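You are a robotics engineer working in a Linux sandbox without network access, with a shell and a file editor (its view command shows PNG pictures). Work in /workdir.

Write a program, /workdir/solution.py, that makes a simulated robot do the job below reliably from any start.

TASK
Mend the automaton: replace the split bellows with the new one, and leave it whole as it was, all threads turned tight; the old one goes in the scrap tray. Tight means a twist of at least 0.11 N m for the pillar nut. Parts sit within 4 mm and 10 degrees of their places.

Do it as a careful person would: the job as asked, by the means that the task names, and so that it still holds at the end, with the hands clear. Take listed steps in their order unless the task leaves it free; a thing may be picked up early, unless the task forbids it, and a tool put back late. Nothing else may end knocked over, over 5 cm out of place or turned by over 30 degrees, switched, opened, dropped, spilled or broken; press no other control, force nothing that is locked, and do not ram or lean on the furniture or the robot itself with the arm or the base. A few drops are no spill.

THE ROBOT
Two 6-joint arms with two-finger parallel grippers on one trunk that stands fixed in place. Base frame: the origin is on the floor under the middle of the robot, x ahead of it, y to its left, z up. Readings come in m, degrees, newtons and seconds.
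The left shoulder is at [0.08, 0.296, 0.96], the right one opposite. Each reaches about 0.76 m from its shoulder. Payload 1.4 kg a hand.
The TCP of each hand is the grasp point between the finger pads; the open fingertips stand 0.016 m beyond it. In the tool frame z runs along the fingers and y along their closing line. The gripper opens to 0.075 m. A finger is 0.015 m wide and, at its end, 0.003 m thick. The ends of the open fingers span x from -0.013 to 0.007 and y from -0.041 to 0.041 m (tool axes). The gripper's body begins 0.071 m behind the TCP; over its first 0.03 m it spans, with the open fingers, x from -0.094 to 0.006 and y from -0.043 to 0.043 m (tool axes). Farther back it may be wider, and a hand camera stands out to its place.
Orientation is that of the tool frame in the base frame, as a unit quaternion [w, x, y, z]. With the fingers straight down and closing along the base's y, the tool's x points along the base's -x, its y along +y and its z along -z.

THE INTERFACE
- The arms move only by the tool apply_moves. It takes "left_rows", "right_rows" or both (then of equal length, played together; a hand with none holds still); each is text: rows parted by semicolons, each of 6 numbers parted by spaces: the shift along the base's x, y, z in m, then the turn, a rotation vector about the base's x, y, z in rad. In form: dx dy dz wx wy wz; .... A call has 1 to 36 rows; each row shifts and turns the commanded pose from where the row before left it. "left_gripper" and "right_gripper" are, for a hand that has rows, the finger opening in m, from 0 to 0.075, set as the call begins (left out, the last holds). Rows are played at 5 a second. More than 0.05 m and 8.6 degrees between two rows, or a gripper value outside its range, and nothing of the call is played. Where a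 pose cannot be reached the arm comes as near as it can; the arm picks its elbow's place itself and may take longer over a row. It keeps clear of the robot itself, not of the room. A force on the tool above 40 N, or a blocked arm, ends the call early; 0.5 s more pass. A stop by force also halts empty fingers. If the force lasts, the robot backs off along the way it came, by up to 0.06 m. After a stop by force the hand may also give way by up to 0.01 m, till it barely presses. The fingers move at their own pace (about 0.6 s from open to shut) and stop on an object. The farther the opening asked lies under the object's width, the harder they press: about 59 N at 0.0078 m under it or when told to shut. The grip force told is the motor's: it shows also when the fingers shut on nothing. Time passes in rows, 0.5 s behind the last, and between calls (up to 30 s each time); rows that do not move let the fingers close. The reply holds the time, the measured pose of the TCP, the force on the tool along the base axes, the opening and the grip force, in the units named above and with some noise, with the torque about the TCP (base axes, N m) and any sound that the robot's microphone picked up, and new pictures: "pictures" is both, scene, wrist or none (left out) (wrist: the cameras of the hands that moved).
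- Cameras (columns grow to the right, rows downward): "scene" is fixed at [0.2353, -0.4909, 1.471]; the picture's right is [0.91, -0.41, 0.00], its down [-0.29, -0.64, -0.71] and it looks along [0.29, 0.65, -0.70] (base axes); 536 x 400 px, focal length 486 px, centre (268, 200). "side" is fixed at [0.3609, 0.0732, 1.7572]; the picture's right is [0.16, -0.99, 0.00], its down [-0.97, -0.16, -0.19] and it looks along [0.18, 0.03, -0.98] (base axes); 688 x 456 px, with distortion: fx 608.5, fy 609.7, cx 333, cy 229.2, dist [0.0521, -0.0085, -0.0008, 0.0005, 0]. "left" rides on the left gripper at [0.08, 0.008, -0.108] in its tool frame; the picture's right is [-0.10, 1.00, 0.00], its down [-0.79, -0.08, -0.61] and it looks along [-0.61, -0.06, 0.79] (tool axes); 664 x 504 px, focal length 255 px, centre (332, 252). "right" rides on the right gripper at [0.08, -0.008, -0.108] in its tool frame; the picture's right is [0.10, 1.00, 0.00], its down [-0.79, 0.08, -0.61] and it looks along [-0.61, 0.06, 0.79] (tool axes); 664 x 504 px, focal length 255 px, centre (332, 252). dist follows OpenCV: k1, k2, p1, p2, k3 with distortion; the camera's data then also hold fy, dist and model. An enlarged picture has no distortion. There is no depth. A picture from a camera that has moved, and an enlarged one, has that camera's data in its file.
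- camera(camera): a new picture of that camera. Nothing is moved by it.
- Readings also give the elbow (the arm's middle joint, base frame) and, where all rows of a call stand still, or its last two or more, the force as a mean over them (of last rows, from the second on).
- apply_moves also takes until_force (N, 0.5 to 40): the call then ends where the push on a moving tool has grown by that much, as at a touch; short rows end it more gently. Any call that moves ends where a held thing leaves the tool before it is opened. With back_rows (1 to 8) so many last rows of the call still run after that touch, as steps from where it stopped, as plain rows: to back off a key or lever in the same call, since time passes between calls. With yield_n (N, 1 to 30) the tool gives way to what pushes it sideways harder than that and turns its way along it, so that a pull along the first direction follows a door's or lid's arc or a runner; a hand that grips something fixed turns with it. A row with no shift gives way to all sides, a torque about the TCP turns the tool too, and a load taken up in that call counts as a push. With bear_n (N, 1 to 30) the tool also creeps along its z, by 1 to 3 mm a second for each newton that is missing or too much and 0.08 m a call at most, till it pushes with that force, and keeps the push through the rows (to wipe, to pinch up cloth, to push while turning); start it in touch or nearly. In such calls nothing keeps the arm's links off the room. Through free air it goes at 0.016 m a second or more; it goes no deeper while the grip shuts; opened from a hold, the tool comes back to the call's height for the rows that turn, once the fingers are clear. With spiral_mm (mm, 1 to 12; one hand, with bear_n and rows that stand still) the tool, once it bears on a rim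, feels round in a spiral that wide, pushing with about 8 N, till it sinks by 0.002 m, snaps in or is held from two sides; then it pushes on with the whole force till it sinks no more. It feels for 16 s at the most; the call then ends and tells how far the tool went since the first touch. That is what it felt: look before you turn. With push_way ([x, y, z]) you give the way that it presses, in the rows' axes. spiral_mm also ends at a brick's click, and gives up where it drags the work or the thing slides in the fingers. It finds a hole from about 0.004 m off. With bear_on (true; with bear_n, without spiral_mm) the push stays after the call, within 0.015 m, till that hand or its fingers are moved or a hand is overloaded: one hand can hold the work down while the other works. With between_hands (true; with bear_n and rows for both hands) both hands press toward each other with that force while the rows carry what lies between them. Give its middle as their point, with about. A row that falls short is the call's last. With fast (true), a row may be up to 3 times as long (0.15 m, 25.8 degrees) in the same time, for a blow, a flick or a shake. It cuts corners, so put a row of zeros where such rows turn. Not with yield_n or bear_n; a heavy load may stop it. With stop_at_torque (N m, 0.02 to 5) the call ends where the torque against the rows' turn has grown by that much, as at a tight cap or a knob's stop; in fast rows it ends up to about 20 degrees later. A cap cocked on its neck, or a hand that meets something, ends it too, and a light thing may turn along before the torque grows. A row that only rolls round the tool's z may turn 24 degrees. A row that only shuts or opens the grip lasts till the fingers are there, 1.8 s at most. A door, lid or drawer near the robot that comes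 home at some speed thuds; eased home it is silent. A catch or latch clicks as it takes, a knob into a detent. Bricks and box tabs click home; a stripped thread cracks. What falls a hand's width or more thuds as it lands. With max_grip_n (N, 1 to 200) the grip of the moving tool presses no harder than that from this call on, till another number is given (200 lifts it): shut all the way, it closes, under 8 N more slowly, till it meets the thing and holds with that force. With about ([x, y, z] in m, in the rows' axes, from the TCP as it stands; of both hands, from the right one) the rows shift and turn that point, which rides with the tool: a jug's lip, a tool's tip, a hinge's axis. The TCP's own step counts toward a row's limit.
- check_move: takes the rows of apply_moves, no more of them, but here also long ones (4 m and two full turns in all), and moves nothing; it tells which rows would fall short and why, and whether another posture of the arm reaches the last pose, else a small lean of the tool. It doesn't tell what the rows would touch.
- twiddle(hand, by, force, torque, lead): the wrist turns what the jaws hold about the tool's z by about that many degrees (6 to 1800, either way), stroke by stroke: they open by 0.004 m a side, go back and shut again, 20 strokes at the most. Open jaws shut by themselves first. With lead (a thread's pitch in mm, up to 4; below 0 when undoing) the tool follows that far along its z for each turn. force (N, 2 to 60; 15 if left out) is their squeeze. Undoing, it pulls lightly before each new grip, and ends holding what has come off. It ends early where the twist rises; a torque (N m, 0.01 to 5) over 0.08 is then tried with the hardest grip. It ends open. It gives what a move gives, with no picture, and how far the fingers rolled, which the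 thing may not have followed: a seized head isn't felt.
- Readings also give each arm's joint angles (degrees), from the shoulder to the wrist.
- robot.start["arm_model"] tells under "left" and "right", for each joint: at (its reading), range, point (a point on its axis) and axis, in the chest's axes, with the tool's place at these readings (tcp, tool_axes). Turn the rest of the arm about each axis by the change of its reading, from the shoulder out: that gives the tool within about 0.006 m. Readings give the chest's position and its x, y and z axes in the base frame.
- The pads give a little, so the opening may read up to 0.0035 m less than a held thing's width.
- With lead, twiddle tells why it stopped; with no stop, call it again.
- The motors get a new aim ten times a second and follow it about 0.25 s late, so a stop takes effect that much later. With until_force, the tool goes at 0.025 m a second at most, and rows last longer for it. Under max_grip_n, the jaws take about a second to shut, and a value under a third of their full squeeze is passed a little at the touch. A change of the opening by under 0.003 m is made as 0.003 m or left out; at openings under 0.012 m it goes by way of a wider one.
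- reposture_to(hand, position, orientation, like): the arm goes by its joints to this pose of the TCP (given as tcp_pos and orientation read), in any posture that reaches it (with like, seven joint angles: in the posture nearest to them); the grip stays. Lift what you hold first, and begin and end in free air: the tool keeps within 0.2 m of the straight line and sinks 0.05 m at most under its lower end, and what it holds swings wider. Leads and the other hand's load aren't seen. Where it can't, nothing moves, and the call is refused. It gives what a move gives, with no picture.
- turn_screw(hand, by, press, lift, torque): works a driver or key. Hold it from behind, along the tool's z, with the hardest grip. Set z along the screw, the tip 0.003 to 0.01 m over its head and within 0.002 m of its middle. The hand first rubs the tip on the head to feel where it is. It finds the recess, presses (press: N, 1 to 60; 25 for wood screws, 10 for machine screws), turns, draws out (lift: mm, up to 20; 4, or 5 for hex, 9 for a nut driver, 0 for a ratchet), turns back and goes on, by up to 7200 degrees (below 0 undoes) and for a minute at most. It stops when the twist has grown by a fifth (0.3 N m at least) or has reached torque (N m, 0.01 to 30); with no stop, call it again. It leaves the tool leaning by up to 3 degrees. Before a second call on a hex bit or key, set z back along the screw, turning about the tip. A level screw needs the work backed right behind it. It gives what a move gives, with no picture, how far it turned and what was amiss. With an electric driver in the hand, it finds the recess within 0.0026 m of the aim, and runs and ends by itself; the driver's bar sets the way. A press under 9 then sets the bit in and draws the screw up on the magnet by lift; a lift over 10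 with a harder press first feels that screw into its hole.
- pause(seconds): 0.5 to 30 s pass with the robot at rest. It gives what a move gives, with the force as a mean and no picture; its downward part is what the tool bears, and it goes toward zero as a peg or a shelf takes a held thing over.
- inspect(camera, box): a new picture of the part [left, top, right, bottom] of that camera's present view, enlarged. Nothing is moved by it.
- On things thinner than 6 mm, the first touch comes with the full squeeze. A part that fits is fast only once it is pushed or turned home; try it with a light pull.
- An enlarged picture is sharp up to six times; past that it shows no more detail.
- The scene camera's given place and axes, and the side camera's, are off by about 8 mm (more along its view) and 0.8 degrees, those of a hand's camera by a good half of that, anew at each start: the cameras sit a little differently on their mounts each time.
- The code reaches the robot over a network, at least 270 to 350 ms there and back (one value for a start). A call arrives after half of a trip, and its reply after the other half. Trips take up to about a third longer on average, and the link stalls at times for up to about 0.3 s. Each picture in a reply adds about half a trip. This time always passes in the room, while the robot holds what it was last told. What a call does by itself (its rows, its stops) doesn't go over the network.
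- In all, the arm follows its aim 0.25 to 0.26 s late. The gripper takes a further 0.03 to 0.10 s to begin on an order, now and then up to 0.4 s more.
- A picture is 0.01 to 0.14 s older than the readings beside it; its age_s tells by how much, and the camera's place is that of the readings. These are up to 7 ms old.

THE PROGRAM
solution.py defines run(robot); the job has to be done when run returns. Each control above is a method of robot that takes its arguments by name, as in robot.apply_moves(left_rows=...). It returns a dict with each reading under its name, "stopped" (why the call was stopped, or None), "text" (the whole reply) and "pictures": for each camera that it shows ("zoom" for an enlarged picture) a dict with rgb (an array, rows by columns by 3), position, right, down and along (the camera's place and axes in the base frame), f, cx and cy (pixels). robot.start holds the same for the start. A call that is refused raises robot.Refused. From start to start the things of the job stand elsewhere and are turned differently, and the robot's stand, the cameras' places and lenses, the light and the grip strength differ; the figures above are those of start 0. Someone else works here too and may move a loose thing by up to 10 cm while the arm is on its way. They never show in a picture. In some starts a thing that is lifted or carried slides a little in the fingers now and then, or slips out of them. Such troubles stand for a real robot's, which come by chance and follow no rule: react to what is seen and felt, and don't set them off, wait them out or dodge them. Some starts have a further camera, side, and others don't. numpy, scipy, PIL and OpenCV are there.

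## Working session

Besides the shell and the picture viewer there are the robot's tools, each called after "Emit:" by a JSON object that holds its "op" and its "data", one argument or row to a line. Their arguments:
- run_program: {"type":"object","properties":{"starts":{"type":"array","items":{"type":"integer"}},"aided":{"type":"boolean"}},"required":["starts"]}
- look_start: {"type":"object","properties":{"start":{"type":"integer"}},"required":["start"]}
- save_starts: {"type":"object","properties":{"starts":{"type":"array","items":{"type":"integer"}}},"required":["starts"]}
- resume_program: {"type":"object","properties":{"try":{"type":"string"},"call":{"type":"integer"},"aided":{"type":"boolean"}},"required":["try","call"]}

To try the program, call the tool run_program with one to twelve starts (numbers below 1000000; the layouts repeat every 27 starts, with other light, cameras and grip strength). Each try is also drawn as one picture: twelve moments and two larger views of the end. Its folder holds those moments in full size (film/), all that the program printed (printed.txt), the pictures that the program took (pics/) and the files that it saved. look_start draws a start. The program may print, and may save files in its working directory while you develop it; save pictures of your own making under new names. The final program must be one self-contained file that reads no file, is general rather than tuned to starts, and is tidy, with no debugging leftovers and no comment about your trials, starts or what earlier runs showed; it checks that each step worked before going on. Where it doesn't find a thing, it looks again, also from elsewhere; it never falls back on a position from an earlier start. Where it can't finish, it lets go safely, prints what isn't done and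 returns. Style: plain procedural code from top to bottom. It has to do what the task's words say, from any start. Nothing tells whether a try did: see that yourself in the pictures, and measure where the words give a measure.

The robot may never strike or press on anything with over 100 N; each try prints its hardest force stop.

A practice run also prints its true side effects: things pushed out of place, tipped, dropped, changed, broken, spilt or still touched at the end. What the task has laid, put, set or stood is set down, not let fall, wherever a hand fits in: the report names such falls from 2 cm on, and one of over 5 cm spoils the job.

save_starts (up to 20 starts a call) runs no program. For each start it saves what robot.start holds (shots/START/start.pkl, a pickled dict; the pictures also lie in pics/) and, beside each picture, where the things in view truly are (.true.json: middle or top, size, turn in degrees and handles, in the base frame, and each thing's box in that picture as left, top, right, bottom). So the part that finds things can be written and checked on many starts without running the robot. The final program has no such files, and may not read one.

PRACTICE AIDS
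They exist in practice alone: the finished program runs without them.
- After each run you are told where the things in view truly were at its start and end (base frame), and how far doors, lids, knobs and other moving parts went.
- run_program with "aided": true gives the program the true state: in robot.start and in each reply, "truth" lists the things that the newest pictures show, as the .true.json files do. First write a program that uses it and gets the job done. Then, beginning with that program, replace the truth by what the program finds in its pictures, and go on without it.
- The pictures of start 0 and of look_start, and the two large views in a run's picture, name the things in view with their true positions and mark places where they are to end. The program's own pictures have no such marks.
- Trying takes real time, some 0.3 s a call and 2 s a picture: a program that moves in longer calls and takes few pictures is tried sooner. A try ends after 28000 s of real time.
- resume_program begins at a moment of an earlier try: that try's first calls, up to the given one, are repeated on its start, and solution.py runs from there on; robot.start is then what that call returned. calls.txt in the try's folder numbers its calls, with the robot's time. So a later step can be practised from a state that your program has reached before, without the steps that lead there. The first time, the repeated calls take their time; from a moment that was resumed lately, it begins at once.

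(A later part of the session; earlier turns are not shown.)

```bash
cd /workdir && cat src/e_sight.py src/g_job.py
```

```text
# ---------------------------------------------------------------- looking with a hand's camera

GOOD_FIT = .72
SURE_FIT = .82
ON_TABLE = (.01, .01, .006, .04, .04, .2)
ASKEW = (.008, .3)
WHOLE_VIEW = corners(9, 9, (1,))
NEAR = (.005, .015)
FAR = (.012, .025, .05)


def eye(hand):
    return hand['pose'] @ inv(hand['mount'])


def zoom(job, hand, points):
    """An enlarged picture round some points that are given in the camera's frame."""
    whole = 2 * np.array([hand['lens']['cx'], hand['lens']['cy']])
    spots = np.clip(pixels(hand['lens'], points), 0, whole)
    low, high = spots.min(0), spots.max(0)
    size = whole * np.clip(((high - low + 16) / whole).max(), 1 / 6, 1)
    corner = np.clip((low + high - size) / 2, 0, whole - size)
    reply = job['robot'].inspect(camera=hand['name'], box=[int(v) for v in np.r_[corner, corner + size]])
    keep_picture(job, hand, reply)  #dev
    return reply['pictures']['zoom']


def fingertip_picture(job, hand):
    return zoom(job, hand, apply(hand['mount'], corners(.018, .058, (.002, .028), (.006, 0))))


def calibrate(hand, pictures):
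    """Find the camera's true place on the hand from the two fingertips; True if they agree.

    The fingers are dark and stay where they are from picture to picture, so the
    brightest value of each pixel leaves them on a clean ground.
    """
    light = np.max([cv2.GaussianBlur(p['rgb'].mean(2).astype(np.float32), (0, 0), .7) for p in pictures], 0)
    mount, half = hand['mount'], hand['gap'] / 2 + .00185
    offsets = np.arange(-.02, .02, .0001)
    tips = []
    for y in (-half, half):
        grid = apply(mount, (.006, y, .016) + offsets[None, :, None] * (0, 1, 0)
                     - (offsets[:, None, None] + .003) * (.8, 0, .6))
        patch = sample(light, pixels(pictures[0], grid))
        level = (np.percentile(patch[-15:], 10) + np.percentile(patch[:120], 25)) / 2
        labels = cv2.connectedComponents((patch < level).astype(np.uint8))[1]
        if not labels[-1].any():
            return False
        rows, columns = np.nonzero(labels == np.bincount(labels[-1][labels[-1] > 0]).argmax())
        tips.append(grid[rows.min(), int(round(columns[rows < rows.min() + 5].mean()))])
    span = (tips[1] - tips[0]) @ mount[:3, :3]
    say('tips', span * 1000)  #dev
    if norm(span[::2]) > .002 or abs(span[1] / (2 * half) - 1) > .25:
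        return False
    hand['mount'] = mount.copy()
    hand['mount'][:3, 3] = np.mean(tips, 0) * 2 * half / norm(span) - mount[:3, :3] @ (.006, 0, .016)
    say('mount', mm(inv(mount) @ hand['mount']))  #dev
    return True


def in_view(job, hand, things):
    """The solids of these things and of the hand itself, in the camera's frame."""
    return solids_of(things, eye(hand)) + placed(hand_solids(hand['gap']), hand['mount'])


def measure(job, hand, thing, spread, reach, least):
    """Fit a thing to a new picture: the share of its edges that are found, and its pose.

    `spread` is how well its place and its turn are known, `reach` how far off it is
    looked for, and `least` how many points of its edges have to be in view.
    """
    solids = solids_of(with_riders(job, thing), where(thing))
    others = in_view(job, hand, all_but(job, thing))
    prior = inv(eye(hand)) @ where(thing)
    spread = np.repeat(spread, 6 // len(spread))
    extent = points_of([body for body in solids if body['colour']])
    spacing = norm(np.ptp(extent, axis=0)) / 100
    stages = np.array([2.2, 1.4, .7, .4]) * max(spacing, .001)
    if spread[3] > .2:
        stages = np.r_[.005, .0035, .0035, stages]
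    picture = zoom(job, hand, apply(prior, extent + np.sign(extent - extent.mean(0)) * (reach + .001)))
    pose, quality = fit(picture, solids, others, prior, spread, prior, stages, spacing, least)
    if 0 <= quality < .95:
        start = slide(picture, solids, others, prior, spread, reach, 2 * spacing)
        other = fit(picture, solids, others, prior, spread, start, stages, spacing, least)
        if other[1] > quality + .02:
            pose, quality = other
    note_fit(job, hand, thing, picture, solids, others, prior, pose, quality, reach)  #dev
    return quality, eye(hand) @ pose


def look_at(job, hand, thing, spread, reaches, least=80, if_hidden=None, gate=GOOD_FIT):
    """A thing's pose as seen now, or None; `if_hidden` where too little of it is in view."""
    for reach in reaches:
        quality, pose = measure(job, hand, thing, spread, reach, least)
        if quality > gate:
            return pose
    return if_hidden if quality < 0 else None


def sight_bed(job, hand, reaches=NEAR):
    """Learn the hand's true pose from the bed, or the bed's new place if it was moved."""
    bed = job['things']['bed']
    seen = look_at(job, hand, bed, (.02, .1), reaches, 150)
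    if seen is None:
        return False
    from_bed = inv(seen) @ hand['pose']
    nearest = frame(np.clip(from_bed[:3, 3], (-.055, -.085, 0), (.055, .085, .08)))
    lever = hand['pose'][:3, 3] - (seen @ nearest)[:3, 3]
    surprise = np.abs(difference(where(bed) @ nearest, seen @ nearest))
    limit = (.012 if len(hand['marks']) > 3 else .04) + .04 * norm(lever)
    if surprise[2] > limit:
        return False
    if norm(surprise[:2]) > limit or surprise[5] > 7 * limit:
        seen = levelled(seen, hand['pose'][:3, 3])
        put(bed, raised(seen, where(bed)[2, 3] - seen[2, 3]))
        say('BED MOVED', mm(where(bed)))  #dev
    add_mark(hand, where(bed) @ from_bed, lever)
    return True


def sight_loose(job, hand, thing, reaches=NEAR):
    """Learn where a thing stands on the table."""
    seen = look_at(job, hand, thing, ON_TABLE, reaches)
    if seen is not None:
        put(thing, levelled(seen, hand['pose'][:3, 3]))
    return seen is not None


def locate(job, hand, thing, reaches=NEAR):
    if rides_on(thing, job['things']['bed']):
        if not sight_bed(job, hand, reaches):
            raise Mishap('the bed is not where it was')
    elif not sight_loose(job, hand, thing, reaches):
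        raise Mishap(f"the {thing['name']} is not where it was")


def table_picture(job, hand, points, known):
    """A picture round some points in the camera's frame, and its tones where no known thing shows."""
    picture = zoom(job, hand, points)
    return picture, unexplained(picture, in_view(job, hand, known))


def scan_table(job, hand):
    """Note which of the table's cells in view are bare."""
    picture, image = table_picture(job, hand, WHOLE_VIEW, job['things'].values())
    bare = likeness(sample(image, pixels(picture, apply(inv(eye(hand)), job['cells']))), TABLE)
    job['bare'] = np.where(np.isnan(bare), job['bare'], bare > .25)
    LOG[-1]['bare'] = job['bare']  #dev


def in_sight(job, hand, pose, points, others):
    """Which of some points, given in the frame of a pose, the camera sees past other things."""
    points = apply(inv(eye(hand)) @ pose, points)
    middle = np.array([hand['lens']['cx'], hand['lens']['cy']])
    inside = (np.abs(pixels(hand['lens'], points) - middle) < middle).all(1)
    return inside & (cast(in_view(job, hand, others), points / points[:, 2:])[0] > points[:, 2])


def recognise(job, hand, thing, place):
    """Look closely at a place on the table; True if the thing stands or lies there in plain view."""
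    others = all_but(job, thing)
    size = norm(np.ptp(points_of(thing['solids']), axis=0)) / 2 + .02
    picture, image = table_picture(job, hand, apply(inv(eye(hand)), place + corners(size, size, (0, .03))), others)
    best, known = SURE_FIT, dict(thing)
    for stance in thing['stances']:
        for pose in comb(picture, image, eye(hand), stance, [place], .03)[:1]:
            if in_sight(job, hand, pose, edge_points(stance['solids'], .004), others).mean() > .8:
                thing.update(stance, pose=pose, parent=None)
                quality, seen = measure(job, hand, thing, ON_TABLE if hand['marks'] else (.02, .1), .015, 200)
                if quality > best:
                    best, known = quality, dict(thing, pose=levelled(seen, hand['pose'][:3, 3]))
    thing.update(known)
    return best > SURE_FIT


def spot(job, hand, thing, centre, reach):
    """Search the table round a place for a thing, as far as it is in view."""
    picture, image = table_picture(job, hand, WHOLE_VIEW, all_but(job, thing))
    marks = np.arange(-reach, reach + .01, .1)
    places = [centre + (x, y, 0) for x in marks for y in marks if .15 < centre[0] + x < .85]
    tried = []
    for stance in thing['stances']:
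        for pose in comb(picture, image, eye(hand), stance, places, .1)[:3]:
            if all(norm(pose[:3, 3] - place) > .02 for place in tried):
                if recognise(job, hand, thing, pose[:3, 3]):
                    return True
                tried.append(pose[:3, 3])
    return False


def spot_on_bed(job, hand, thing):
    """Search the bed's floor and the plate's top for a thing that has fallen there."""
    bed, plate, others = job['things']['bed'], job['things']['plate'], all_but(job, thing)
    picture = zoom(job, hand, apply(inv(eye(hand)) @ where(bed), corners(.06, .09, (.02, .08))))
    solids, matches = solids_of(others, where(bed)), []
    for height, half_x, half_y in [(FLOOR_Z, .052, .082), (NUT_Z, .023, .072)][:1 + (plate['parent'] is bed)]:
        places = np.array([(x, y, 0) for x in np.arange(-half_x, half_x, .0012)
                           for y in np.arange(-half_y, half_y, .0012)])
        middles = places + (0, 0, height + .011)
        places = places[(distance_to(solids, middles) > .008) & in_sight(job, hand, where(bed), middles, others)]
        matches += [(*rummage(picture, eye(hand), stance, raised(where(bed), height), places[side]), stance)
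                    for stance in thing['stances'] for side in (places[:, 1] < 0, places[:, 1] >= 0) if side.any()]
    best, known = 0, dict(thing)
    for score, pose, stance in sorted(matches, key=lambda match: -match[0])[:7]:
        say('   rummage %.2f' % score, stance['axis'].round(1), mm(inv(where(bed)) @ pose).round())  #dev
        if score > .22 and in_sight(job, hand, pose, edge_points(stance['solids'], .004), others).mean() > .6:
            thing.update(stance)
            put(thing, pose, bed)
            quality, seen = measure(job, hand, thing, (.003, .1), .003, 120)
            if quality > SURE_FIT and score * quality > best:
                best, known = score * quality, dict(thing, pose=inv(where(bed)) @ seen)
    thing.update(known)
    return best > 0


def sees_finch(job, hand):
    """Whether the finch's red head shows where it belongs, over the plate."""
    head = inv(eye(hand)) @ where(job['things']['plate']) @ frame(FINCH_HEAD)
    picture = zoom(job, hand, apply(head, corners(.012, .012, (-.012, .012))))
    spots = pixels(picture, apply(head, corners(.003, .003, (0, .004))))
    say('  finch', sample(tones(picture), spots[None])[0, :, 0], in_picture(picture, spots).all())  #dev
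    return (in_picture(picture, spots) & (sample(tones(picture), spots[None])[0, :, 0] > .8)).any()


# ---------------------------------------------------------------- the job

BENCH = np.array([.46, .05, .74])  # the part of the bench before the robot, where the search begins
ATTEMPTS = 6


def new_job(robot):
    job = dict(robot=robot, things={})
    job['hands'] = {side: new_hand(job, side) for side in ('left', 'right')}
    bed = add_thing(job, 'bed', frame(BENCH), None, [standing(bed_solids(), range(-30, 31, 6))])
    for name, kind, place in (('plate', plate_kind(), (0, 0, PLATE_Z)),
                              ('old bellows', bellows_kind(OLD_FOLDS), (0, BELLOWS_Y, FLOOR_Z)),
                              ('left nut', nut_kind(), (0, PILLAR_Y, NUT_Z)),
                              ('right nut', nut_kind(), (0, -PILLAR_Y, NUT_Z))):
        add_thing(job, name, frame(place), bed, home=frame(place), **kind)
    add_thing(job, 'finch', frame(), job['things']['plate'], [standing(finch_solids(), ())])
    return job


def calibrate_camera(job, hand):
    """Picture the fingertips before several grounds, on the way out to the side."""
    side, pictures = np.sign(hand['arm']['point'][0][1]), []
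    for y, tilt in ((.13, 0), (.22, 0), (.33, 0), (.33, 15), (.22, 15), (.38, -8)):
        travel(job, hand, grasp((.3, side * y, .98), 0, tilt), gap=WIDE_OPEN, rest=1)
        pictures.append(fingertip_picture(job, hand))
        if len(pictures) >= 3 and calibrate(hand, pictures):
            return park(job, hand)
    raise Mishap(f"the {hand['name']} camera doesn't show the fingertips")


def survey(job):
    """Find the automaton, the bare parts of the table round it and the new bellows."""
    left, bed = job['hands']['left'], job['things']['bed']
    calibrate_camera(job, job['hands']['right'])
    calibrate_camera(job, left)
    find(job, left, bed, BENCH)
    sight_bed(job, left, FAR[1:])
    middle = where(bed)[:3, 3]
    x, y = np.meshgrid(np.arange(.25, middle[0] + .15, .005), middle[1] + np.arange(-.25, .35, .005))
    job.update(cells=np.dstack([x, y, 0 * x + middle[2]]), bare=np.zeros(x.shape, bool))
    for _ in lookouts(job, left, middle + (0, .05, 0), 4):
        if sight_bed(job, left, FAR):
            scan_table(job, left)
    new = add_thing(job, 'new bellows', frame(), None, home=job['things']['old bellows']['home'],
                    **bellows_kind(NEW_FOLDS))
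    find(job, left, new, middle + (0, .05, 0))


def look_again(job, hand, thing):
    """After a mishap: lift the hand clear and find out where the bed and the thing are."""
    bed = job['things']['bed']
    table = where(bed)[2, 3]
    below = upright(np.r_[where(thing)[:2, 3], table], yaw_of(where(thing)))
    if thing['parent'] is hand and not holds(hand, thing):
        put(thing, below)
    held = thing['parent'] is hand
    if not held:
        set_fingers(job, hand, thing['opening'])
    draw_back(job, hand, np.clip(table + .15 - hand['pose'][2, 3], 0, .03 if held else .1))
    find_bed(job, hand)
    if held:
        return
    seen = None
    if thing['parent'] is bed or (stands(thing) and norm(below[:2, 3] - seats(job, thing)[0][:2, 3]) < .03):
        put(thing, where(thing) if thing['parent'] is bed else seats(job, thing)[0], bed)
        seen = sight_seated(job, hand, thing)
    if seen is None:
        put(thing, below)
        find(job, hand, thing, below[:3, 3])
    else:
        put(thing, seen, bed)
    if thing['name'] == 'plate':
        check_finch(job, hand)


def lay_down(job, hand, thing, near, poses, swings=(0,)):
    """Set a held thing down near a place, on a spot that is seen to be bare."""
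    goal = choose_goal(job, hand, thing, bare_spots(job, thing, near, poses), swings)
    for _ in range(4):
        say('SPOT', mm(inv(where(job['things']['bed'])) @ goal))  #dev
        go(job, hand, raised(goal, .04) @ inv(thing['pose']))
        sight_bed(job, hand, FAR[:1])
        sight_load(job, hand, thing)
        scan_table(job, hand)
        spots = bare_spots(job, thing, near, poses)
        if any(np.allclose(spot, goal) for spot in spots):
            return set_down(job, hand, thing, goal)
        goal = choose_goal(job, hand, thing, spots, swings)
    raise Mishap(f"there is no room for the {thing['name']}")


def lay_aside(job, hand, thing):
    """Stand a part on the bare table, unless it is there already."""
    if thing['parent'] is None:
        return
    if thing['parent'] is not hand:
        threaded = on_stud(job, thing) and (thing.pop('stuck', False) or rise_of(thing) < THREAD - PITCH)
        (unscrew if threaded else pick)(job, hand, thing)
    lay_down(job, hand, thing, where(thing)[:3, 3],
             [(.001 * abs(yaw), upright((0, 0, 0), yaw_of(where(thing)) + yaw)) for yaw in (0, -30, 30, -60, 60)])
    locate(job, hand, thing)


def righting(job, hand, thing):
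    """Where and how to lay a held thing down as nearly upright as the hand can lean.

    It is laid before the bed and crosswise to the arm, where the hand can also lean
    the other way, to take it for a further turn.
    """
    front = where(job['things']['bed']) @ frame((-.13, 0, 0))
    height, tilt = max(((grasp((0, 0, 0), 0, tilt) @ thing['pose'])[2, :3] @ thing['axis'], tilt) for tilt in LOW_TILTS)
    poses = [grasp((0, 0, 0), bearing(hand, front) + yaw, tilt) @ thing['pose'] for yaw in (-90, -65, 65, 90)]
    say('TURN to tilt', tilt, 'lean %.0f' % np.degrees(np.arccos(height * .9999)))  #dev
    return (front[:3, 3], [(0, grounded(thing['solids'], pose)) for pose in poses],
            (0,) if height > .9 else (0, np.sign(tilt) * np.ptp(LOW_TILTS)))


def at_hand(job, hand, thing):
    """Whether a part stands upright on the table where a hand can take it to its place."""
    return thing['parent'] is None and stands(thing) and choose_hold(job, hand, thing, seats(job, thing)) is not None


def handy_hand(job, thing):
    """The nearer hand, unless only the other can get at a thing."""
    hands = sorted(job['hands'].values(), key=lambda hand: norm(from_shoulder(hand, where(thing))))
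    return next((hand for hand in hands if choose_hold(job, hand, thing) is not None), hands[0])


def fetch(job, hand, thing):
    """Stand a stray part upright before the bed, in as many grips as that takes."""
    for _ in range(5):
        if at_hand(job, job['hands']['left'], thing):
            return
        if thing['parent'] is not hand:
            pick(job, hand, thing)
        lay_down(job, hand, thing, *righting(job, hand, thing))
        find(job, hand, thing, where(thing)[:3, 3])
    raise Mishap(f"the {thing['name']} won't stand up")


def scrap(job, hand, thing):
    """Put the old bellows in the tray."""
    middle = where(job['things']['bed'])[:3, 3]
    tray = job['things'].get('tray') or add_thing(job, 'tray', frame(), None, [standing(tray_solids(), range(0, 180, 10))])
    insides = [upright((0, 0, .004), yaw) for yaw in ANY_YAW]
    if thing['parent'] is not hand:
        any(sight_bed(job, hand, FAR[1:]) for _ in lookouts(job, hand, middle - (0, .05, 0)))
        find(job, hand, tray, middle - (0, .27, 0))
        pick(job, hand, thing, [where(tray) @ pose for pose in insides])
    goals = handiest(hand, thing, [where(tray) @ pose for pose in insides])
    inside = inv(where(tray)) @ choose_goal(job, hand, thing, goals)
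    go(job, hand, raised(where(tray) @ inside, .045) @ inv(thing['pose']))
    if not sight_loose(job, hand, tray, FAR):
        find(job, hand, tray, where(tray)[:3, 3])
    go(job, hand, raised(where(tray) @ inside, .04) @ inv(thing['pose']))
    sight_load(job, hand, thing)
    set_down(job, hand, thing, where(tray) @ inside)
    sight_loose(job, hand, thing)
    if (np.abs(inv(where(tray)) @ where(thing))[:3, 3] > (.045, .03, .018)).any():
        raise Mishap('the old bellows is not in the tray')


def bring(job, hand, thing):
    """Take a part from the table to its place; one that is held or sits askew is gripped anew."""
    lay_aside(job, hand, thing)
    if not at_hand(job, hand, thing):
        persist(job, handy_hand(job, thing), fetch, thing)
        make_way(job, hand)
    pick(job, hand, thing, seats(job, thing))
    seat(job, hand, thing)


def put_in(job, hand, thing):
    """Put the new bellows or the plate in its place."""
    if thing['parent'] is job['things']['bed'] and lies_right(job, hand, thing):
        return
    bring(job, hand, thing)
    if not lies_right(job, hand, thing):
        raise Mishap(f"the {thing['name']} doesn't sit right")


def screw_on(job, hand, nut):
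    """Set a nut on its stud, run it down and tighten it."""
    if not on_stud(job, nut):
        bring(job, hand, nut)
    begin_strokes(job, hand, nut)
    run_down(job, hand, nut)
    tighten(job, hand, nut)
    if not lies_right(job, hand, nut):
        raise Mishap(f"the {nut['name']} doesn't sit right")


def persist(job, hand, step, thing):
    """Do a step, and after a mishap look again and take it up from where things are."""
    for attempt in range(ATTEMPTS):
        try:
            job['tag'] = step.__name__  #dev
            say('=====', step.__name__, thing['name'], hand['reply']['time_s'])  #dev
            make_way(job, hand)
            if attempt:
                look_again(job, hand, thing)
            return step(job, hand, thing)
        except Mishap as mishap:
            say('MISHAP', mishap)  #dev
            tr(job, hand, thing)  #dev
            if attempt == ATTEMPTS - 1:
                raise Impasse(mishap)
            print(f'Trying again: {mishap}.')


def clear_hand(job, hand):
    """Stand what the hand still holds on the table, and take the hand away."""
    thing = load_of(job, hand)
    try:
        if thing and holds(hand, thing):
            lay_aside(job, hand, thing)
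    except Mishap as mishap:
        print(f'While letting go: {mishap}.')
    try:
        if thing and thing['parent'] is hand:
            if holds(hand, thing):
                sink(job, hand, raised(hand['pose'], where(job['things']['bed'])[2, 3] - where(thing)[2, 3]))
            release(job, hand, thing)
        if hand['gap'] < .03:
            set_fingers(job, hand, .035)
        park(job, hand)
    except Mishap as mishap:
        print(f'While drawing back: {mishap}.')


STEPS = (('left', lay_aside, 'left nut', 'take off the left nut'),
         ('left', lay_aside, 'right nut', 'take off the right nut'),
         ('left', lay_aside, 'plate', 'lift off the top plate'),
         ('right', scrap, 'old bellows', 'put the split bellows in the tray'),
         ('left', put_in, 'new bellows', 'put in the new bellows'),
         ('left', put_in, 'plate', 'put back the top plate'),
         ('left', screw_on, 'left nut', 'screw on the left nut'),
         ('left', screw_on, 'right nut', 'screw on the right nut'))


def run(robot):
    job, done = new_job(robot), 0
    try:
        survey(job)
        for side, step, name, _ in STEPS:
            checkpoint(job, done)  #dev
            persist(job, job['hands'][side], step, job['things'][name])
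            done += 1
        check_finch(job, job['hands']['left'])
        print('The bellows is changed and both nuts are tight.')
    except (Mishap, Impasse, robot.Refused) as mishap:
        say('GAVE UP', mishap)  #dev
        print(f'Stopped: {mishap}. Not done: ' + '; '.join(step[3] for step in STEPS[done:]) + '.')
    for hand in job['hands'].values():
        clear_hand(job, hand)
```

```bash
cd /workdir && cat src/f_moves.py
```

```text
# ---------------------------------------------------------------- finding a way

def clearance(solids, poses, things):
    """How near some solids come to these things when they are taken to these poses."""
    points = edge_points(solids_of(things, np.eye(4)), .002)
    return min(distance_to(solids, apply(inv(pose), points)).min() for pose in poses)


def suits(job, hand, thing, pose, ease=1):
    """Whether the open hand fits at a pose by this thing, and the arm reaches it and above it.

    With an `ease` of 1 the arm has room to spare there; with 0 it just gets there.
    """
    return (readings_for(hand, [pose, raised(pose, .03 + .03 * ease)])[1] > 1 + 4 * ease
            and clearance(hand_solids(thing['opening']), [pose], all_but(job, thing)) > .002 * ease - .001)


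def from_shoulder(hand, pose):
    return pose[:3, 3] - hand['chest'] - hand['arm']['point'][0]


def bearing(hand, pose):
    """The yaw at which the fingers point straight away from the shoulder."""
    way = from_shoulder(hand, pose)
    return np.degrees(np.arctan2(way[1], way[0]))


def awkwardness(hand, pose):
    return abs((yaw_of(pose) - bearing(hand, pose) + 180) % 360 - 180)


def load_of(job, hand):
    return next((thing for thing in job['things'].values() if thing['parent'] is hand), None)


def holds(hand, thing):
    return abs(hand['gap'] - thing['width']) < .004


def check_hold(job, hand):
    thing = load_of(job, hand)
    if thing and not holds(hand, thing):
        raise Mishap(f"the {thing['name']} has slipped out of the fingers")


def load_lead(job, hand):
    """The lead that the command has to keep on the arm for the weight in the hand."""
    thing = load_of(job, hand)
    return lead_of(hand) * bool(thing and thing['weight'])


def within_reach(job, hand, pose):
    """A pose, drawn in toward the shoulder or pushed away from the trunk as far as the arm needs."""
    ways = (-upright((0, 0, 0), bearing(hand, pose))[:3, 0], np.array([1, 0, 0]))
    trials = (frame(shift * way) @ pose for shift in np.arange(0, .16, .008) for way in ways)
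    return next((trial for trial in trials
                 if readings_for(hand, [changed(trial, load_lead(job, hand))])[1] > 1), pose)


def carry(job, hand, *goals, **options):
    """Move through these poses, or as near to them as the arm reaches, and keep the load."""
    goals = [within_reach(job, hand, goal) for goal in goals]
    commands = [changed(reading, load_lead(job, hand)) for reading in readings_for(hand, goals)[0]]
    free = play(job, hand, commands, **options)
    check_hold(job, hand)
    if not free and norm(difference(hand['pose'], goals[-1])[:3]) > .02:
        raise Mishap(f"the {hand['name']} arm was stopped on its way")


def go(job, hand, goal, **options):
    """Move to a pose, over whatever stands in the way and no higher than that takes."""
    load = with_riders(job, hand)
    solids = hand_solids(hand['gap']) + solids_of(load, hand['pose'])
    table = where(job['things']['bed'])[2, 3]
    for height in np.arange(.035, .18, .015):
        start, end = [raised(pose, max(0, table + height - apply(pose, points_of(solids))[:, 2].min()))
                      for pose in (hand['pose'], goal)]
        way = [within_reach(job, hand, between(start, end, share)) for share in np.linspace(0, 1, 9)]
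        steps = [between(a, b, share) for a, b in zip(way, way[1:]) for share in np.linspace(0, 1, 4)]
        if clearance(solids, steps, all_but(job, hand)) > .015:
            break
    say('  go height %.3f' % height)  #dev
    carry(job, hand, between(hand['pose'], start, .5), *way, between(end, goal, .5), goal,
          stride=.015 if load else .03, rest=1, **options)


def draw_back(job, hand, height=.03):
    carry(job, hand, raised(hand['pose'], height), stride=.01, rest=1)


def park(job, hand):
    aside = grasp((.3, np.sign(hand['arm']['point'][0][1]) * .33, 1.), 0, 10)
    if norm(difference(hand['pose'], aside)[:3]) > .05:
        go(job, hand, aside)


def make_way(job, hand):
    for other in job['hands'].values():
        if other is not hand:
            park(job, other)


def lookouts(job, hand, centre, count=8):
    """Take the hand to one place after another from which it overlooks a part of the table."""
    height = where(job['things']['bed'])[2, 3] + .22
    poses = [grasp((max(centre[0] + x, .28), centre[1] + y, height), 0, tilt)
             for x, y, tilt in ((-.09, 0, 20), (-.04, .12, 20), (-.12, .06, 0), (-.04, -.12, 20),
                                (-.12, -.06, 0), (.03, 0, 30), (0, .2, 30), (0, -.2, 30))]
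    for pose in [pose for pose in poses if readings_for(hand, [pose])[1] > 3][:count]:
        go(job, hand, pose, gap=None if load_of(job, hand) else WIDE_OPEN)
        yield pose


def find_bed(job, hand):
    """Get the bed in sight: from here, from above, or wherever it has been moved."""
    bed = job['things']['bed']
    if not (sight_bed(job, hand, FAR) or any(sight_bed(job, hand, FAR) for _ in lookouts(job, hand, where(bed)[:3, 3], 3))):
        find(job, hand, bed, where(bed)[:3, 3])
        sight_bed(job, hand, FAR)


def check_finch(job, hand):
    for _ in lookouts(job, hand, where(job['things']['plate'])[:3, 3]):
        sight_bed(job, hand, FAR)
        if sees_finch(job, hand):
            return
    raise Impasse('the finch has come off the plate')


def find(job, hand, thing, centre):
    """Search for a thing from several sides: first round a place, then round the bed and on it."""
    bed = job['things']['bed']
    for middle, reach in ((centre, .2), (where(bed)[:3, 3], .4)):
        for _ in lookouts(job, hand, middle):
            sees_bed = thing is not bed and sight_bed(job, hand, FAR)
            on_bed = sees_bed and middle is not centre and len(thing['stances']) > 1
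            if spot(job, hand, thing, middle, reach) or (on_bed and spot_on_bed(job, hand, thing)):
                say('FOUND', thing['name'], mm(where(thing)), thing['axis'])  #dev
                tr(job, hand, thing)  #dev
                return
    raise Mishap(f"the {thing['name']} can't be found")


def bare_spots(job, thing, near, poses):
    """Where on the bare table a held thing has room in one of these poses; the roomy and near ones first."""
    cells, size = job['cells'], norm(job['cells'][0, 1] - job['cells'][0, 0])
    clear = distance_to(solids_of(all_but(job, thing), np.eye(4)), cells.reshape(-1, 3) + (0, 0, .003))
    bare = cv2.medianBlur(job['bare'].astype(np.uint8), 3) & (clear.reshape(cells.shape[:2]) > 0)
    room = cv2.distanceTransform(np.pad(bare[1:-1, 1:-1], 1), cv2.DIST_L2, 5) * size
    places, spots = cells[::4, ::4].reshape(-1, 3), []
    for cost, pose in poses:
        rim = apply(pose, edge_points(thing['solids'], .01))
        margins = sample(room, (rim[:, None] + places - cells[0, 0])[..., :2] / size).min(0)
        costs = cost + norm(places - near) - 5 * np.minimum(margins, .04)
        spots += [(cost, frame(place) @ pose)
                  for cost, place, margin in zip(costs, places, margins) if margin > .02]
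    return [pose for _, pose in sorted(spots, key=lambda spot: spot[0])]


# ---------------------------------------------------------------- taking and placing

def choose_hold(job, hand, thing, goals=()):
    """The hand's pose on a thing that suits its present place and one of its goals, if any; or None."""
    options = []
    for cost, hold in thing['holds']:
        ends = [goal @ hold for goal in goals or [where(thing)]]
        for end in sorted(ends, key=lambda pose: awkwardness(hand, pose))[:3]:
            poses = (where(thing) @ hold, end)
            options.append((cost + max(awkwardness(hand, pose) for pose in poses), hold, poses))
    for ease in (1, .5):
        for _, hold, poses in sorted(options, key=lambda option: option[0])[:400]:
            if all(suits(job, hand, thing, pose, ease) for pose in poses):
                say('HOLD', thing['name'], 'yaw %.0f tilt %.0f ease %g' % (yaw_of(poses[0]), np.degrees(np.arccos(-hold[2, 2])), ease))  #dev
                return hold
    return None


def choose_goal(job, hand, thing, goals, swings=(0,)):
    """The first of these poses to which the hand can take what it holds, with room for some swings."""
    for ease in (1, .5, 0):
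        for goal in goals[:400]:
            if all(suits(job, hand, thing, goal @ inv(thing['pose']) @ swung(angle), ease) for angle in swings):
                return goal
    raise Mishap(f"the hand can't reach a place for the {thing['name']}")


def handiest(hand, thing, goals):
    return sorted(goals, key=lambda goal: awkwardness(hand, goal @ inv(thing['pose'])))


def seats(job, thing):
    """The poses in which a part comes to rest in its place on the bed."""
    return [where(job['things']['bed']) @ thing['home'] @ upright((0, 0, thing['proud']), yaw)
            for yaw in thing['yaws']]


def reach_round(job, hand, thing, hold):
    """Bring the open fingers round a thing, looking again at each stage of the way."""
    go(job, hand, raised(where(thing) @ hold, .08), gap=thing['opening'])
    if not rides_on(thing, job['things']['bed']):
        sight_bed(job, hand, FAR[:1])
    locate(job, hand, thing, FAR)
    above = where(thing) @ hold
    carry(job, hand, raised(above, .06), raised(above, .025), stride=.015, rest=1)
    locate(job, hand, thing)
    settle(job, hand, raised(where(thing) @ hold, .02), .001)
    nudge(job, hand, where(thing) @ hold, stride=.007)
    locate(job, hand, thing)
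    settle(job, hand, where(thing) @ hold)
    state(job, hand, 'round', thing)  #dev


def sink(job, hand, goal, steer=.4, lead=None):
    """Lower the hand toward a pose till it bears on something; gives the lead it had in free air."""
    if lead is None:
        lead = lead_of(hand)[2]
    while lead_of(hand)[2] > lead - .006 and hand['pose'][2, 3] > goal[2, 3] - .02:
        change = steer * difference(hand['pose'], goal)
        change[2] = -.002
        free = play(job, hand, [changed(hand['command'], change)])
        state(job, hand, 'sink')  #dev
        check_hold(job, hand)
        if not free:
            break
    return lead


def lift(job, hand, thing, hold):
    """Lift what the fingers have shut on, which is now in the middle between them."""
    if not holds(hand, thing):
        raise Mishap(f"the fingers have missed the {thing['name']}")
    start, before = hand['pose'], dict(pose=thing['pose'], parent=thing['parent'])
    put(thing, where(thing), hand)
    thing['pose'][1, 3] -= (thing['pose'] @ hold @ PINCH)[1, 3]
    for height in (.008, .016, .024, .032):
        nudge(job, hand, raised(start, height), stride=.004, rest=2)
        state(job, hand, 'lift')  #dev
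        check_hold(job, hand)
        if before['parent'] and hand['force'][2] < -5 - thing['weight']:
            travel(job, hand, start, stride=.004)
            set_fingers(job, hand, thing['opening'])
            thing.update(before, stuck=True)
            raise Mishap(f"the {thing['name']} is stuck")


def pick(job, hand, thing, goals=()):
    """Pick a thing up; the plate lies so flat on the table that the fingertips feel for it."""
    hold = choose_hold(job, hand, thing, goals)
    if hold is None:
        raise Mishap(f"the hand can't get at the {thing['name']}")
    flat = thing['parent'] is None and thing['name'] == 'plate'
    reach_round(job, hand, thing, raised(hold, .006 * flat))
    if flat:
        sink(job, hand, where(thing) @ hold)
    set_fingers(job, hand, 0, FULL_GRIP)
    state(job, hand, 'closed', thing)  #dev
    lift(job, hand, thing, hold)


def sight_load(job, hand, thing):
    """Learn how a thing lies in the fingers now, for it may have slid or swung in them."""
    before = thing['pose']
    seen = look_at(job, hand, thing, (.001, .03), (.002,), if_hidden=where(thing))
    for angle in (0, 10, -10, 20, -20, 35, -35):
        if seen is None:
            thing['pose'] = swung(angle) @ before
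            seen = look_at(job, hand, thing, (.004, .15), (.008,))
    thing['pose'] = before if seen is None else inv(hand['pose']) @ seen
    tr(job, hand, thing)  #dev
    return seen is not None


def lies_fast(job, hand, thing):
    """Whether a held thing is still in good order over the bed.

    The brass plate shows too faintly on the brass bed to be measured anew there.
    """
    if thing['name'] == 'plate':
        return look_at(job, hand, thing, (.001, .03), (.002,), if_hidden=where(thing)) is not None
    return sight_load(job, hand, thing)


def release(job, hand, thing, parent=None):
    """Take the strain out of the arm, then open the fingers."""
    play(job, hand, [raised(hand['reading'], -.001)], stride=.004)
    put(thing, where(thing), parent)
    set_fingers(job, hand, thing['opening'])
    state(job, hand, 'open', thing)  #dev


def set_down(job, hand, thing, goal):
    """Stand a thing on the table or in the tray, and draw the hand back."""
    pose = goal @ inv(thing['pose'])
    carry(job, hand, raised(pose, .018), stride=.008)
    sink(job, hand, pose)
    release(job, hand, thing)
    put(thing, levelled(where(thing), hand['pose'][:3, 3]))
    draw_back(job, hand)


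def seat(job, hand, thing):
    """Lower a held part over its guide into its place on the bed, and let go of it."""
    bed = job['things']['bed']
    if not sight_load(job, hand, thing):
        raise Mishap(f"the {thing['name']} has moved in the fingers")
    home = inv(where(bed)) @ choose_goal(job, hand, thing, handiest(hand, thing, seats(job, thing)))
    entry = thing['entry'] - thing['proud']

    def over(height):
        return raised(where(bed) @ home, height) @ inv(thing['pose'])

    def look(reaches):
        locate(job, hand, bed, reaches)
        if not lies_fast(job, hand, thing) or not suits(job, hand, thing, over(0), -.2):
            raise Mishap(f"the {thing['name']} has moved in the fingers")

    go(job, hand, over(entry + .03))
    look(FAR)
    carry(job, hand, over(entry + .025), over(entry + .01), stride=.008)
    look(NEAR)
    for height in np.linspace(.006, .003, 6):
        nudge(job, hand, over(entry + height), .7)
        check_hold(job, hand)
        locate(job, hand, bed)
        miss = difference(where(thing), where(bed) @ home)
        state(job, hand, 'aim', thing)  #dev
        if norm(miss[:2]) + .05 * abs(miss[5]) < .0008:
            break
    lead = sink(job, hand, over(0))
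    for tries in range(14):
        if hand['pose'][2, 3] < over(.003)[2, 3]:
            say('SEATED', thing['name'], 'tries', tries)  #dev
            release(job, hand, thing, bed)
            thing['pose'] = raised(thing['home'], thing['proud'])
            return draw_back(job, hand)
        sight_bed(job, hand)
        state(job, hand, 'stall', thing)  #dev
        change = difference(hand['pose'], over(0))
        change[:2] += .00015 * tries * np.array([np.cos(2.4 * tries), np.sin(2.4 * tries)])
        change[2] = .002
        play(job, hand, [changed(hand['command'], change)])
        state(job, hand, 'shift', thing)  #dev
        sink(job, hand, over(0), .3, lead)
    nudge(job, hand, over(entry + .025), stride=.004)
    raise Mishap(f"the {thing['name']} won't go into its place")


def sight_seated(job, hand, thing):
    """How a part lies at its place on the bed, seen from here or else from above; or None."""
    bed = job['things']['bed']

    def look():
        spreads = ((.003, .1), ASKEW) if sight_bed(job, hand) else ()
        poses = (look_at(job, hand, thing, spread, NEAR, gate=SURE_FIT) for spread in spreads)
        return next((pose for pose in poses if pose is not None), None)

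    seen = look()
    if seen is None:
        others = (look() for _ in lookouts(job, hand, where(bed)[:3, 3], 3))
        seen = next((pose for pose in others if pose is not None), None)
    tr(job, hand, thing)  #dev
    return seen


def lies_right(job, hand, thing):
    """Whether a part is seen to sit squarely in its place."""
    thing.update(pose=thing['home'], parent=job['things']['bed'])
    seen = sight_seated(job, hand, thing)
    if seen is None:
        raise Mishap(f"the {thing['name']} isn't seen in its place")
    miss = difference(where(thing), seen)
    if norm(miss[:3]) < .003 and norm(miss[3:]) < np.radians(5):
        return True
    put(thing, seen, job['things']['bed'])
    return False


# ---------------------------------------------------------------- the nuts

def plan_strokes(job, hand, nut):
    """Choose the tilt and the two end yaws of the strokes at a nut: wide, upright and handy.

    The hand looks from the yaw nearest to the bed's front, where the finch hides least.
    """
    handy = bearing(hand, where(nut)) - yaw_of(where(nut))
    yaws = handy + np.arange(-70, 81, 10)
    plans = []
    for tilt in (15, 20, 25, 30, 35):
        good = [suits(job, hand, nut, where(nut) @ grasp(NUT_PINCH, yaw, tilt), .6) for yaw in yaws]
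        plans += [(yaws[b] - yaws[a] - 4 * tilt - .2 * abs((yaws[a] + yaws[b]) / 2 - handy), tilt, yaws[a], yaws[b])
                  for b in range(len(yaws)) for a in range(max(0, b - 11), b - 3) if all(good[a:b + 1])]
    if not plans:
        raise Mishap(f"the hand can't turn the {nut['name']}")
    _, tilt, low, high = max(plans)
    nut.update(tilt=tilt, ends=(low, high), view=np.clip(0, low, high), step=(high - low) / 360 * PITCH)
    say('PLAN', np.round(max(plans)))  #dev


def on_nut(nut, yaw):
    return grasp(NUT_PINCH, yaw, nut['tilt'])


def swing(job, hand, nut, end, gap, force=30, **options):
    """Shut or open the fingers, then swing the hand round the nut's axis to a yaw."""
    start = yaw_of(inv(where(nut)) @ hand['pose'])
    yaws = np.linspace(start, end, int(abs(end - start) / 20.5) + 2)[1:]
    return travel(job, hand, *[where(nut) @ on_nut(nut, yaw) for yaw in yaws], gap=gap,
                  wait=2 if gap else 4, max_grip_n=force, fast=True, turn=25, **options)


def rise_of(nut):
    return nut['pose'][2, 3] - NUT_Z


def on_stud(job, thing):
    return (thing['proud'] and thing['parent'] is job['things']['bed'] and stands(thing)
            and norm((thing['pose'] - thing['home'])[:2, 3]) < .003 and rise_of(thing) < THREAD + .003)


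def set_rise(nut, rise):
    nut['pose'] = raised(nut['home'], np.clip(rise, 0, THREAD))


def measure_rise(job, hand, nut):
    """How far a nut stands above the plate, as seen between the open fingers."""
    swing(job, hand, nut, nut['view'], nut['opening'], rest=1)
    locate(job, hand, nut)
    seen = look_at(job, hand, nut, (.0004, .0004, .003, .01, .01, .01), (.003, .006))
    rise = rise_of(nut) + (0 if seen is None else seen[2, 3] - where(nut)[2, 3])
    say('  rise %.2f (thought %.2f)' % (rise * 1000, rise_of(nut) * 1000))  #dev
    tr(job, hand, nut)  #dev
    return rise


def begin_strokes(job, hand, nut):
    """Learn the hand's true pose along the stroke, and set the fingers round the nut."""
    set_rise(nut, rise_of(nut))
    plan_strokes(job, hand, nut)
    go(job, hand, raised(where(nut) @ on_nut(nut, nut['view']), .08), gap=nut['opening'])
    locate(job, hand, nut, FAR)
    for yaw in nut['ends']:
        go(job, hand, raised(where(nut) @ on_nut(nut, yaw), .035))
        sight_bed(job, hand)
    reach_round(job, hand, nut, on_nut(nut, nut['view']))
    for yaw in nut['ends']:
        swing(job, hand, nut, yaw, nut['opening'], rest=1)
        sight_bed(job, hand)


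def unscrew(job, hand, nut):
    """Turn a nut off its thread, counting the turns and watching it rise, and lift it."""
    begin_strokes(job, hand, nut)
    (start, end), rise = nut['ends'], rise_of(nut)
    for _ in range(8):
        rise = min(rise, measure_rise(job, hand, nut) + .001)
        for _ in range(int(2.8 * PITCH / nut['step']) + 1):
            swing(job, hand, nut, start, nut['opening'])
            if not swing(job, hand, nut, end, 0) or not holds(hand, nut):
                raise Mishap(f"the {nut['name']} can't be turned")
            rise += nut['step']
            set_rise(nut, rise)
            if rise > THREAD + 1.2 * PITCH:
                set_fingers(job, hand, 0, FULL_GRIP)
                return lift(job, hand, nut, on_nut(nut, end))
    raise Mishap(f"the {nut['name']} doesn't come off")


def run_down(job, hand, nut):
    """Turn a nut down its thread till it meets the plate."""
    end, start = nut['ends']
    free = True
    for _ in range(9):
        rise = measure_rise(job, hand, nut)
        if not free and rise < .0015:
            return set_rise(nut, 0)
        for _ in range(int(3 * PITCH / nut['step'])):
            set_rise(nut, rise - .001)
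            swing(job, hand, nut, start, nut['opening'])
            free = swing(job, hand, nut, end, 0, 20, stop_at_torque=.15)
            state(job, hand, 'cw', nut)  #dev
            if not holds(hand, nut):
                raise Mishap(f"the fingers have missed the {nut['name']}")
            rise -= nut['step']
            if not free:
                break
        set_rise(nut, rise)
    raise Mishap(f"the {nut['name']} doesn't run down its thread")


def tighten(job, hand, nut):
    """Turn a nut on in small steps till the twist is well over what counts as tight."""
    end, start = nut['ends']
    for _ in range(5):
        swing(job, hand, nut, start, nut['opening'])
        set_fingers(job, hand, 0, 33)
        twists = [0]
        for yaw in np.arange(start, end, -3)[1:]:
            travel(job, hand, where(nut) @ on_nut(nut, yaw), rest=2)
            state(job, hand, 'tight', nut)  #dev
            twists.append(hand['torque'][2])
            if holds(hand, nut) and min(twists[-2:]) > .27:
                set_fingers(job, hand, nut['opening'])
                swing(job, hand, nut, nut['view'], nut['opening'])
                return draw_back(job, hand)
    raise Mishap(f"the {nut['name']} doesn't get tight")
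```

```bash
cd /workdir && cat dev/hooks.py dev/e14.py dev/e13.py dev/mk.py; cat dev/lg.py; cat dev/ed.py
```

```text
# ---- development hooks
import pickle, base64, zlib, time
np.set_printoptions(precision=2, suppress=True, linewidth=200)
LOG = []
def say(*a):
    with open('log.txt', 'a') as f: print(*a, file=f)
def mm(T): return np.r_[T[:3, 3] * 1000, np.degrees(turn_of(T))]
def md(e): return np.r_[e[:3] * 1000, np.degrees(e[3:])]
def keep_picture(job, hand, reply):
    p = reply['pictures']['zoom']
    LOG.append(dict(tag=job.get('tag', ''), jpg=cv2.imencode('.jpg', p['rgb'][:, :, ::-1], [1, 93])[1], pic={k: p[k] for k in ('f', 'cx', 'cy')},
        truth=reply.get('truth'), side=hand['name'], true=hand['pose'], mount=hand['mount'], gap=hand['gap'], read=hand['reading'], q=hand['joints'],
        things={n: (where(t), t['parent'] and t['parent']['name'], next(i for i, s in enumerate(t['stances']) if s['solids'] is t['solids'])) for n, t in job['things'].items()}))
def note_fit(job, hand, thing, picture, solids, others, prior, pose, quality, reach):
    LOG[-1].update(thing=thing['name'], prior=prior, pose=pose, quality=quality, tag=LOG[-1]['tag'] + ' ' + thing['name'] + ' %.2f' % quality,
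        spots=expected_edges(picture, solids, pose, others, .0007)[1].astype(np.float32))
    d = difference(eye(hand) @ prior, eye(hand) @ pose)
    if thing['name'] == 'bed': d = difference(hand['pose'], where(thing) @ inv(pose) @ hand['mount'])
    say('  #%d look %s %s q %.2f reach %g' % (len(LOG) - 1, hand['name'][0], thing['name'], quality, reach), md(d).round(1))
def state(job, hand, tag, thing=None):
    r = hand['reply']; n = hand['name']; B = inv(where(job['things']['bed'])); T = B @ hand['pose'] @ PINCH
    thing = thing or load_of(job, hand)
    say(' %-6s' % tag, 't', r['time_s'], 'pinch', (T[:3, 3] * 1000).round(1), 'yaw %.0f' % yaw_of(T), 'lag', md(difference(hand['reading'], hand['command']))[:3].round(1), 'F', r[n + '_force'], 'Tz', r[n + '_torque'][2], 'gap', hand['gap'],
        ('thing %s' % mm(B @ where(thing)).round(1)) if thing else '', [l for l in r['text'].split('\n') if 'sound' in l or 'heard' in l] or '')
TRUE = {'left nut': 'pillar nut', 'right nut': 'pillar nut', 'plate': 'top plate', 'old bellows': 'split bellows', 'new bellows': 'new bellows', 'bed': 'movement bed'}
def tr(job, hand, thing):
    T = LOG[-1]['truth'] if LOG else None
    if T: say('    TR', [(t['name'][:9], t['centre'], t['yaw'], t['tilt']) for t in T if 'centre' in t and t['name'] in (TRUE.get(thing['name']), 'movement bed')])
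def true_thing(job, n):
    t = [t for t in job['robot'].start['truth'] if t['name'] == n and 'centre' in t][0]
    return upright(np.r_[t['centre'][:2], .74], t['yaw'] + 90)
class Counter:
    def __init__(s, robot): s._r = robot; s.n = 0
    def __getattr__(s, k):
        v = getattr(s._r, k)
        if k in ('start', 'Refused'): return v
        def f(**kw):
            s.n += 1
            return v(**kw)
        return f
def checkpoint(job, number):
    job['done'] = number + len(ALL_STEPS) - len(STEPS); name = str(job['done'])
    r = job.pop('robot'); pickle.dump(job, open('ck_%s.pkl' % name, 'wb')); job['robot'] = r
    say('CHECKPOINT', name, 'call', r.n, 'wall', round(time.time() - T0)); pickle.dump(LOG, open('log.pkl', 'wb'))
def restore(robot):
    job = pickle.loads(zlib.decompress(base64.b64decode(STATE))); job['robot'] = robot
    for t in job['things'].values():
        n = t['name']; k = next(i for i, s in enumerate(t['stances']) if s['solids'] is t['solids']) if 'stances' in t and not stands(t) else 0
        t.update(nut_kind() if 'nut' in n else plate_kind() if n == 'plate' else bellows_kind(NEW_FOLDS if 'new' in n else OLD_FOLDS) if 'bellows' in n else
                 dict(stances=[standing(globals()[n + '_solids'](), dict(bed=range(-30, 31, 6), tray=range(0, 180, 10), finch=())[n])]))
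        t.update(t['stances'][k])
    for hand in job['hands'].values():
        old = hand['reading']; take_reply(hand, robot.start)
        if norm(difference(old, hand['reading'])[:3]) > .002: hand['command'] = hand['reading']
    if 'on_restore' in globals(): on_restore(job)
    return job
def juggle(job, hand, thing):
    while thing.get('juggled', 0) < JUGGLE:
        if thing['parent'] is None: pick(job, hand, thing)
        lay_aside(job, hand, thing); thing['juggled'] = thing.get('juggled', 0) + 1
JUGGLE = globals().get('JUGGLE', 0)
if JUGGLE: STEPS = STEPS[:1] + (('left', juggle, 'left nut', 'j'),) + STEPS[1:4] + (('left', juggle, 'new bellows', 'j'),) + STEPS[4:5] + (('left', juggle, 'plate', 'j'),) + STEPS[5:]
ALL_STEPS = STEPS
if 'STATE' in globals():
    new_job = restore; survey = lambda job: None
    STEPS = globals().get('ONLY') or STEPS[pickle.loads(zlib.decompress(base64.b64decode(STATE)))['done']:]
_run = run
def run(robot):
    global T0; T0 = time.time()
    try: _run(Counter(robot))
    except Exception:
        import traceback; say(traceback.format_exc()); raise
    finally: pickle.dump(LOG, open('log.pkl', 'wb')); say('END wall', round(time.time() - T0))
# fake slips at random moments of lifts and early carries, through the whole job
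RNG = None
def fake(job, hand, thing, how):
    job['faked'] = job.get('faked', 0) + 1
    say('FAKE DROP', thing['name'], how, mm(inv(where(job['things']['bed'])) @ where(thing)).round())
    set_fingers(job, hand, thing['opening'])
_lift, _nudge, _carry = lift, nudge, carry
def lift(job, hand, thing, hold):
    global RNG
    RNG = RNG or np.random.default_rng(int(abs(job['robot'].start['left_tcp_pos'][0]) * 1e4))
    job['fate'] = None
    if RNG.random() < RATE and job.get('faked', 0) < 4 and job['tag'] != 'fetch':
        plate = thing['name'] == 'plate'
        job['fate'] = ['lift', int(RNG.integers(1, 4))] if RNG.random() < .55 or (plate and thing['parent']) else ['carry', int(RNG.integers(0, 2 if plate else 5))]
    _lift(job, hand, thing, hold)
def nudge(job, hand, goal, *a, **k):
    r = _nudge(job, hand, goal, *a, **k); f = job.get('fate'); thing = load_of(job, hand)
    if f and f[0] == 'lift' and thing:
        f[1] -= 1
        if f[1] < 0: job['fate'] = None; fake(job, hand, thing, 9)
    return r
def carry(job, hand, *goals, **options):
    f = job.get('fate'); thing = load_of(job, hand)
    if f and f[0] == 'carry' and thing and len(goals) > 5:
        job['fate'] = None
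        if f[1]: _carry(job, hand, *goals[:f[1]], **dict(options, rest=0))
        fake(job, hand, thing, f[1]); check_hold(job, hand)
    return _carry(job, hand, *goals, **options)
RATE = .33
def on_restore(job):
    set_rise(job['things']['left nut'], THREAD)
def trial(job, hand, nut):
    look_again(job, hand, nut)
    begin_strokes(job, hand, nut)
    start, end = nut['ends']
    def stroke(a, b, force):
        swing(job, hand, nut, a, nut['opening']); set_fingers(job, hand, 0, force)
        for yaw in np.linspace(a, b, 9)[1:]:
            travel(job, hand, where(nut) @ on_nut(nut, yaw), rest=2, turn=15); state(job, hand, 'turn', nut)
        measure_rise(job, hand, nut)
    if VARIANT == 0:
        swing(job, hand, nut, nut['view'], nut['opening']); set_fingers(job, hand, 0, FULL_GRIP)
        lift(job, hand, nut, on_nut(nut, nut['view'])); sight_load(job, hand, nut)
    else:
        stroke(start, start + 50, 15); stroke(end, start, 15); stroke(start, end, 15); stroke(start, end, 15)
        swing(job, hand, nut, nut['view'], nut['opening']); set_fingers(job, hand, 0, FULL_GRIP)
        lift(job, hand, nut, on_nut(nut, nut['view'])); sight_load(job, hand, nut)
def clear_hand(job, hand): pass
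ONLY = (('left', trial, 'left nut', 'x'),)
ATTEMPTS = 1
VARIANT = 1
"""mk.py [experiment.py|-] [checkpoint.pkl] -> solution.py ; mk.py final -> tidy build"""
import sys,glob,base64,zlib,subprocess
src=''.join(open(f).read() for f in sorted(glob.glob('/workdir/src/*.py')))
a=sys.argv[1:]
if a and a[0]=='final':
    src=''.join(l for l in src.splitlines(True) if not l.rstrip().endswith('#dev'))
else:
    if a and a[0]!='-': src+=open(a[0]).read()
    if len(a)>1: src+='\nSTATE=%r\n'%base64.b64encode(zlib.compress(open(a[1],'rb').read()))
    src+='\n'+open('/workdir/dev/hooks.py').read()
open('/workdir/solution.py','w').write(src)
subprocess.run(['python3','-c','import solution'],cwd='/workdir')
"""lg.py RUN from_regex [n] [skip_regex]: compact log view"""
import sys,re
L=open(sys.argv[1]+'/log.txt').read().split('\n'); n=int(sys.argv[3]) if len(sys.argv)>3 else 60
i=next(k for k,l in enumerate(L) if re.search(sys.argv[2],l)); out=0
for l in L[i:]:
    if len(sys.argv)>4 and re.search(sys.argv[4],l): continue
    l=re.sub(r'np.float64|[\'",]','',l); l=re.sub(r'\s+',' ',l); l=re.sub(r'\[ ','[',l); l=re.sub(r'\. |\.\]',lambda m:m.group(0)[1],l); l=l.replace(' reach 0 ',' ').replace('look ','').replace('0.','.') if 0 else l.replace(' reach 0 ',' ').replace('look ','')
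    print(l[:210]); out+=1
    if out>=n: break
def sub(path, *pairs):
    p='/workdir/src/'+path; s=open(p).read()
    for a,b in zip(pairs[::2],pairs[1::2]):
        assert s.count(a)==1,(s.count(a),a)
        s=s.replace(a,b)
    open(p,'w').write(s)
```

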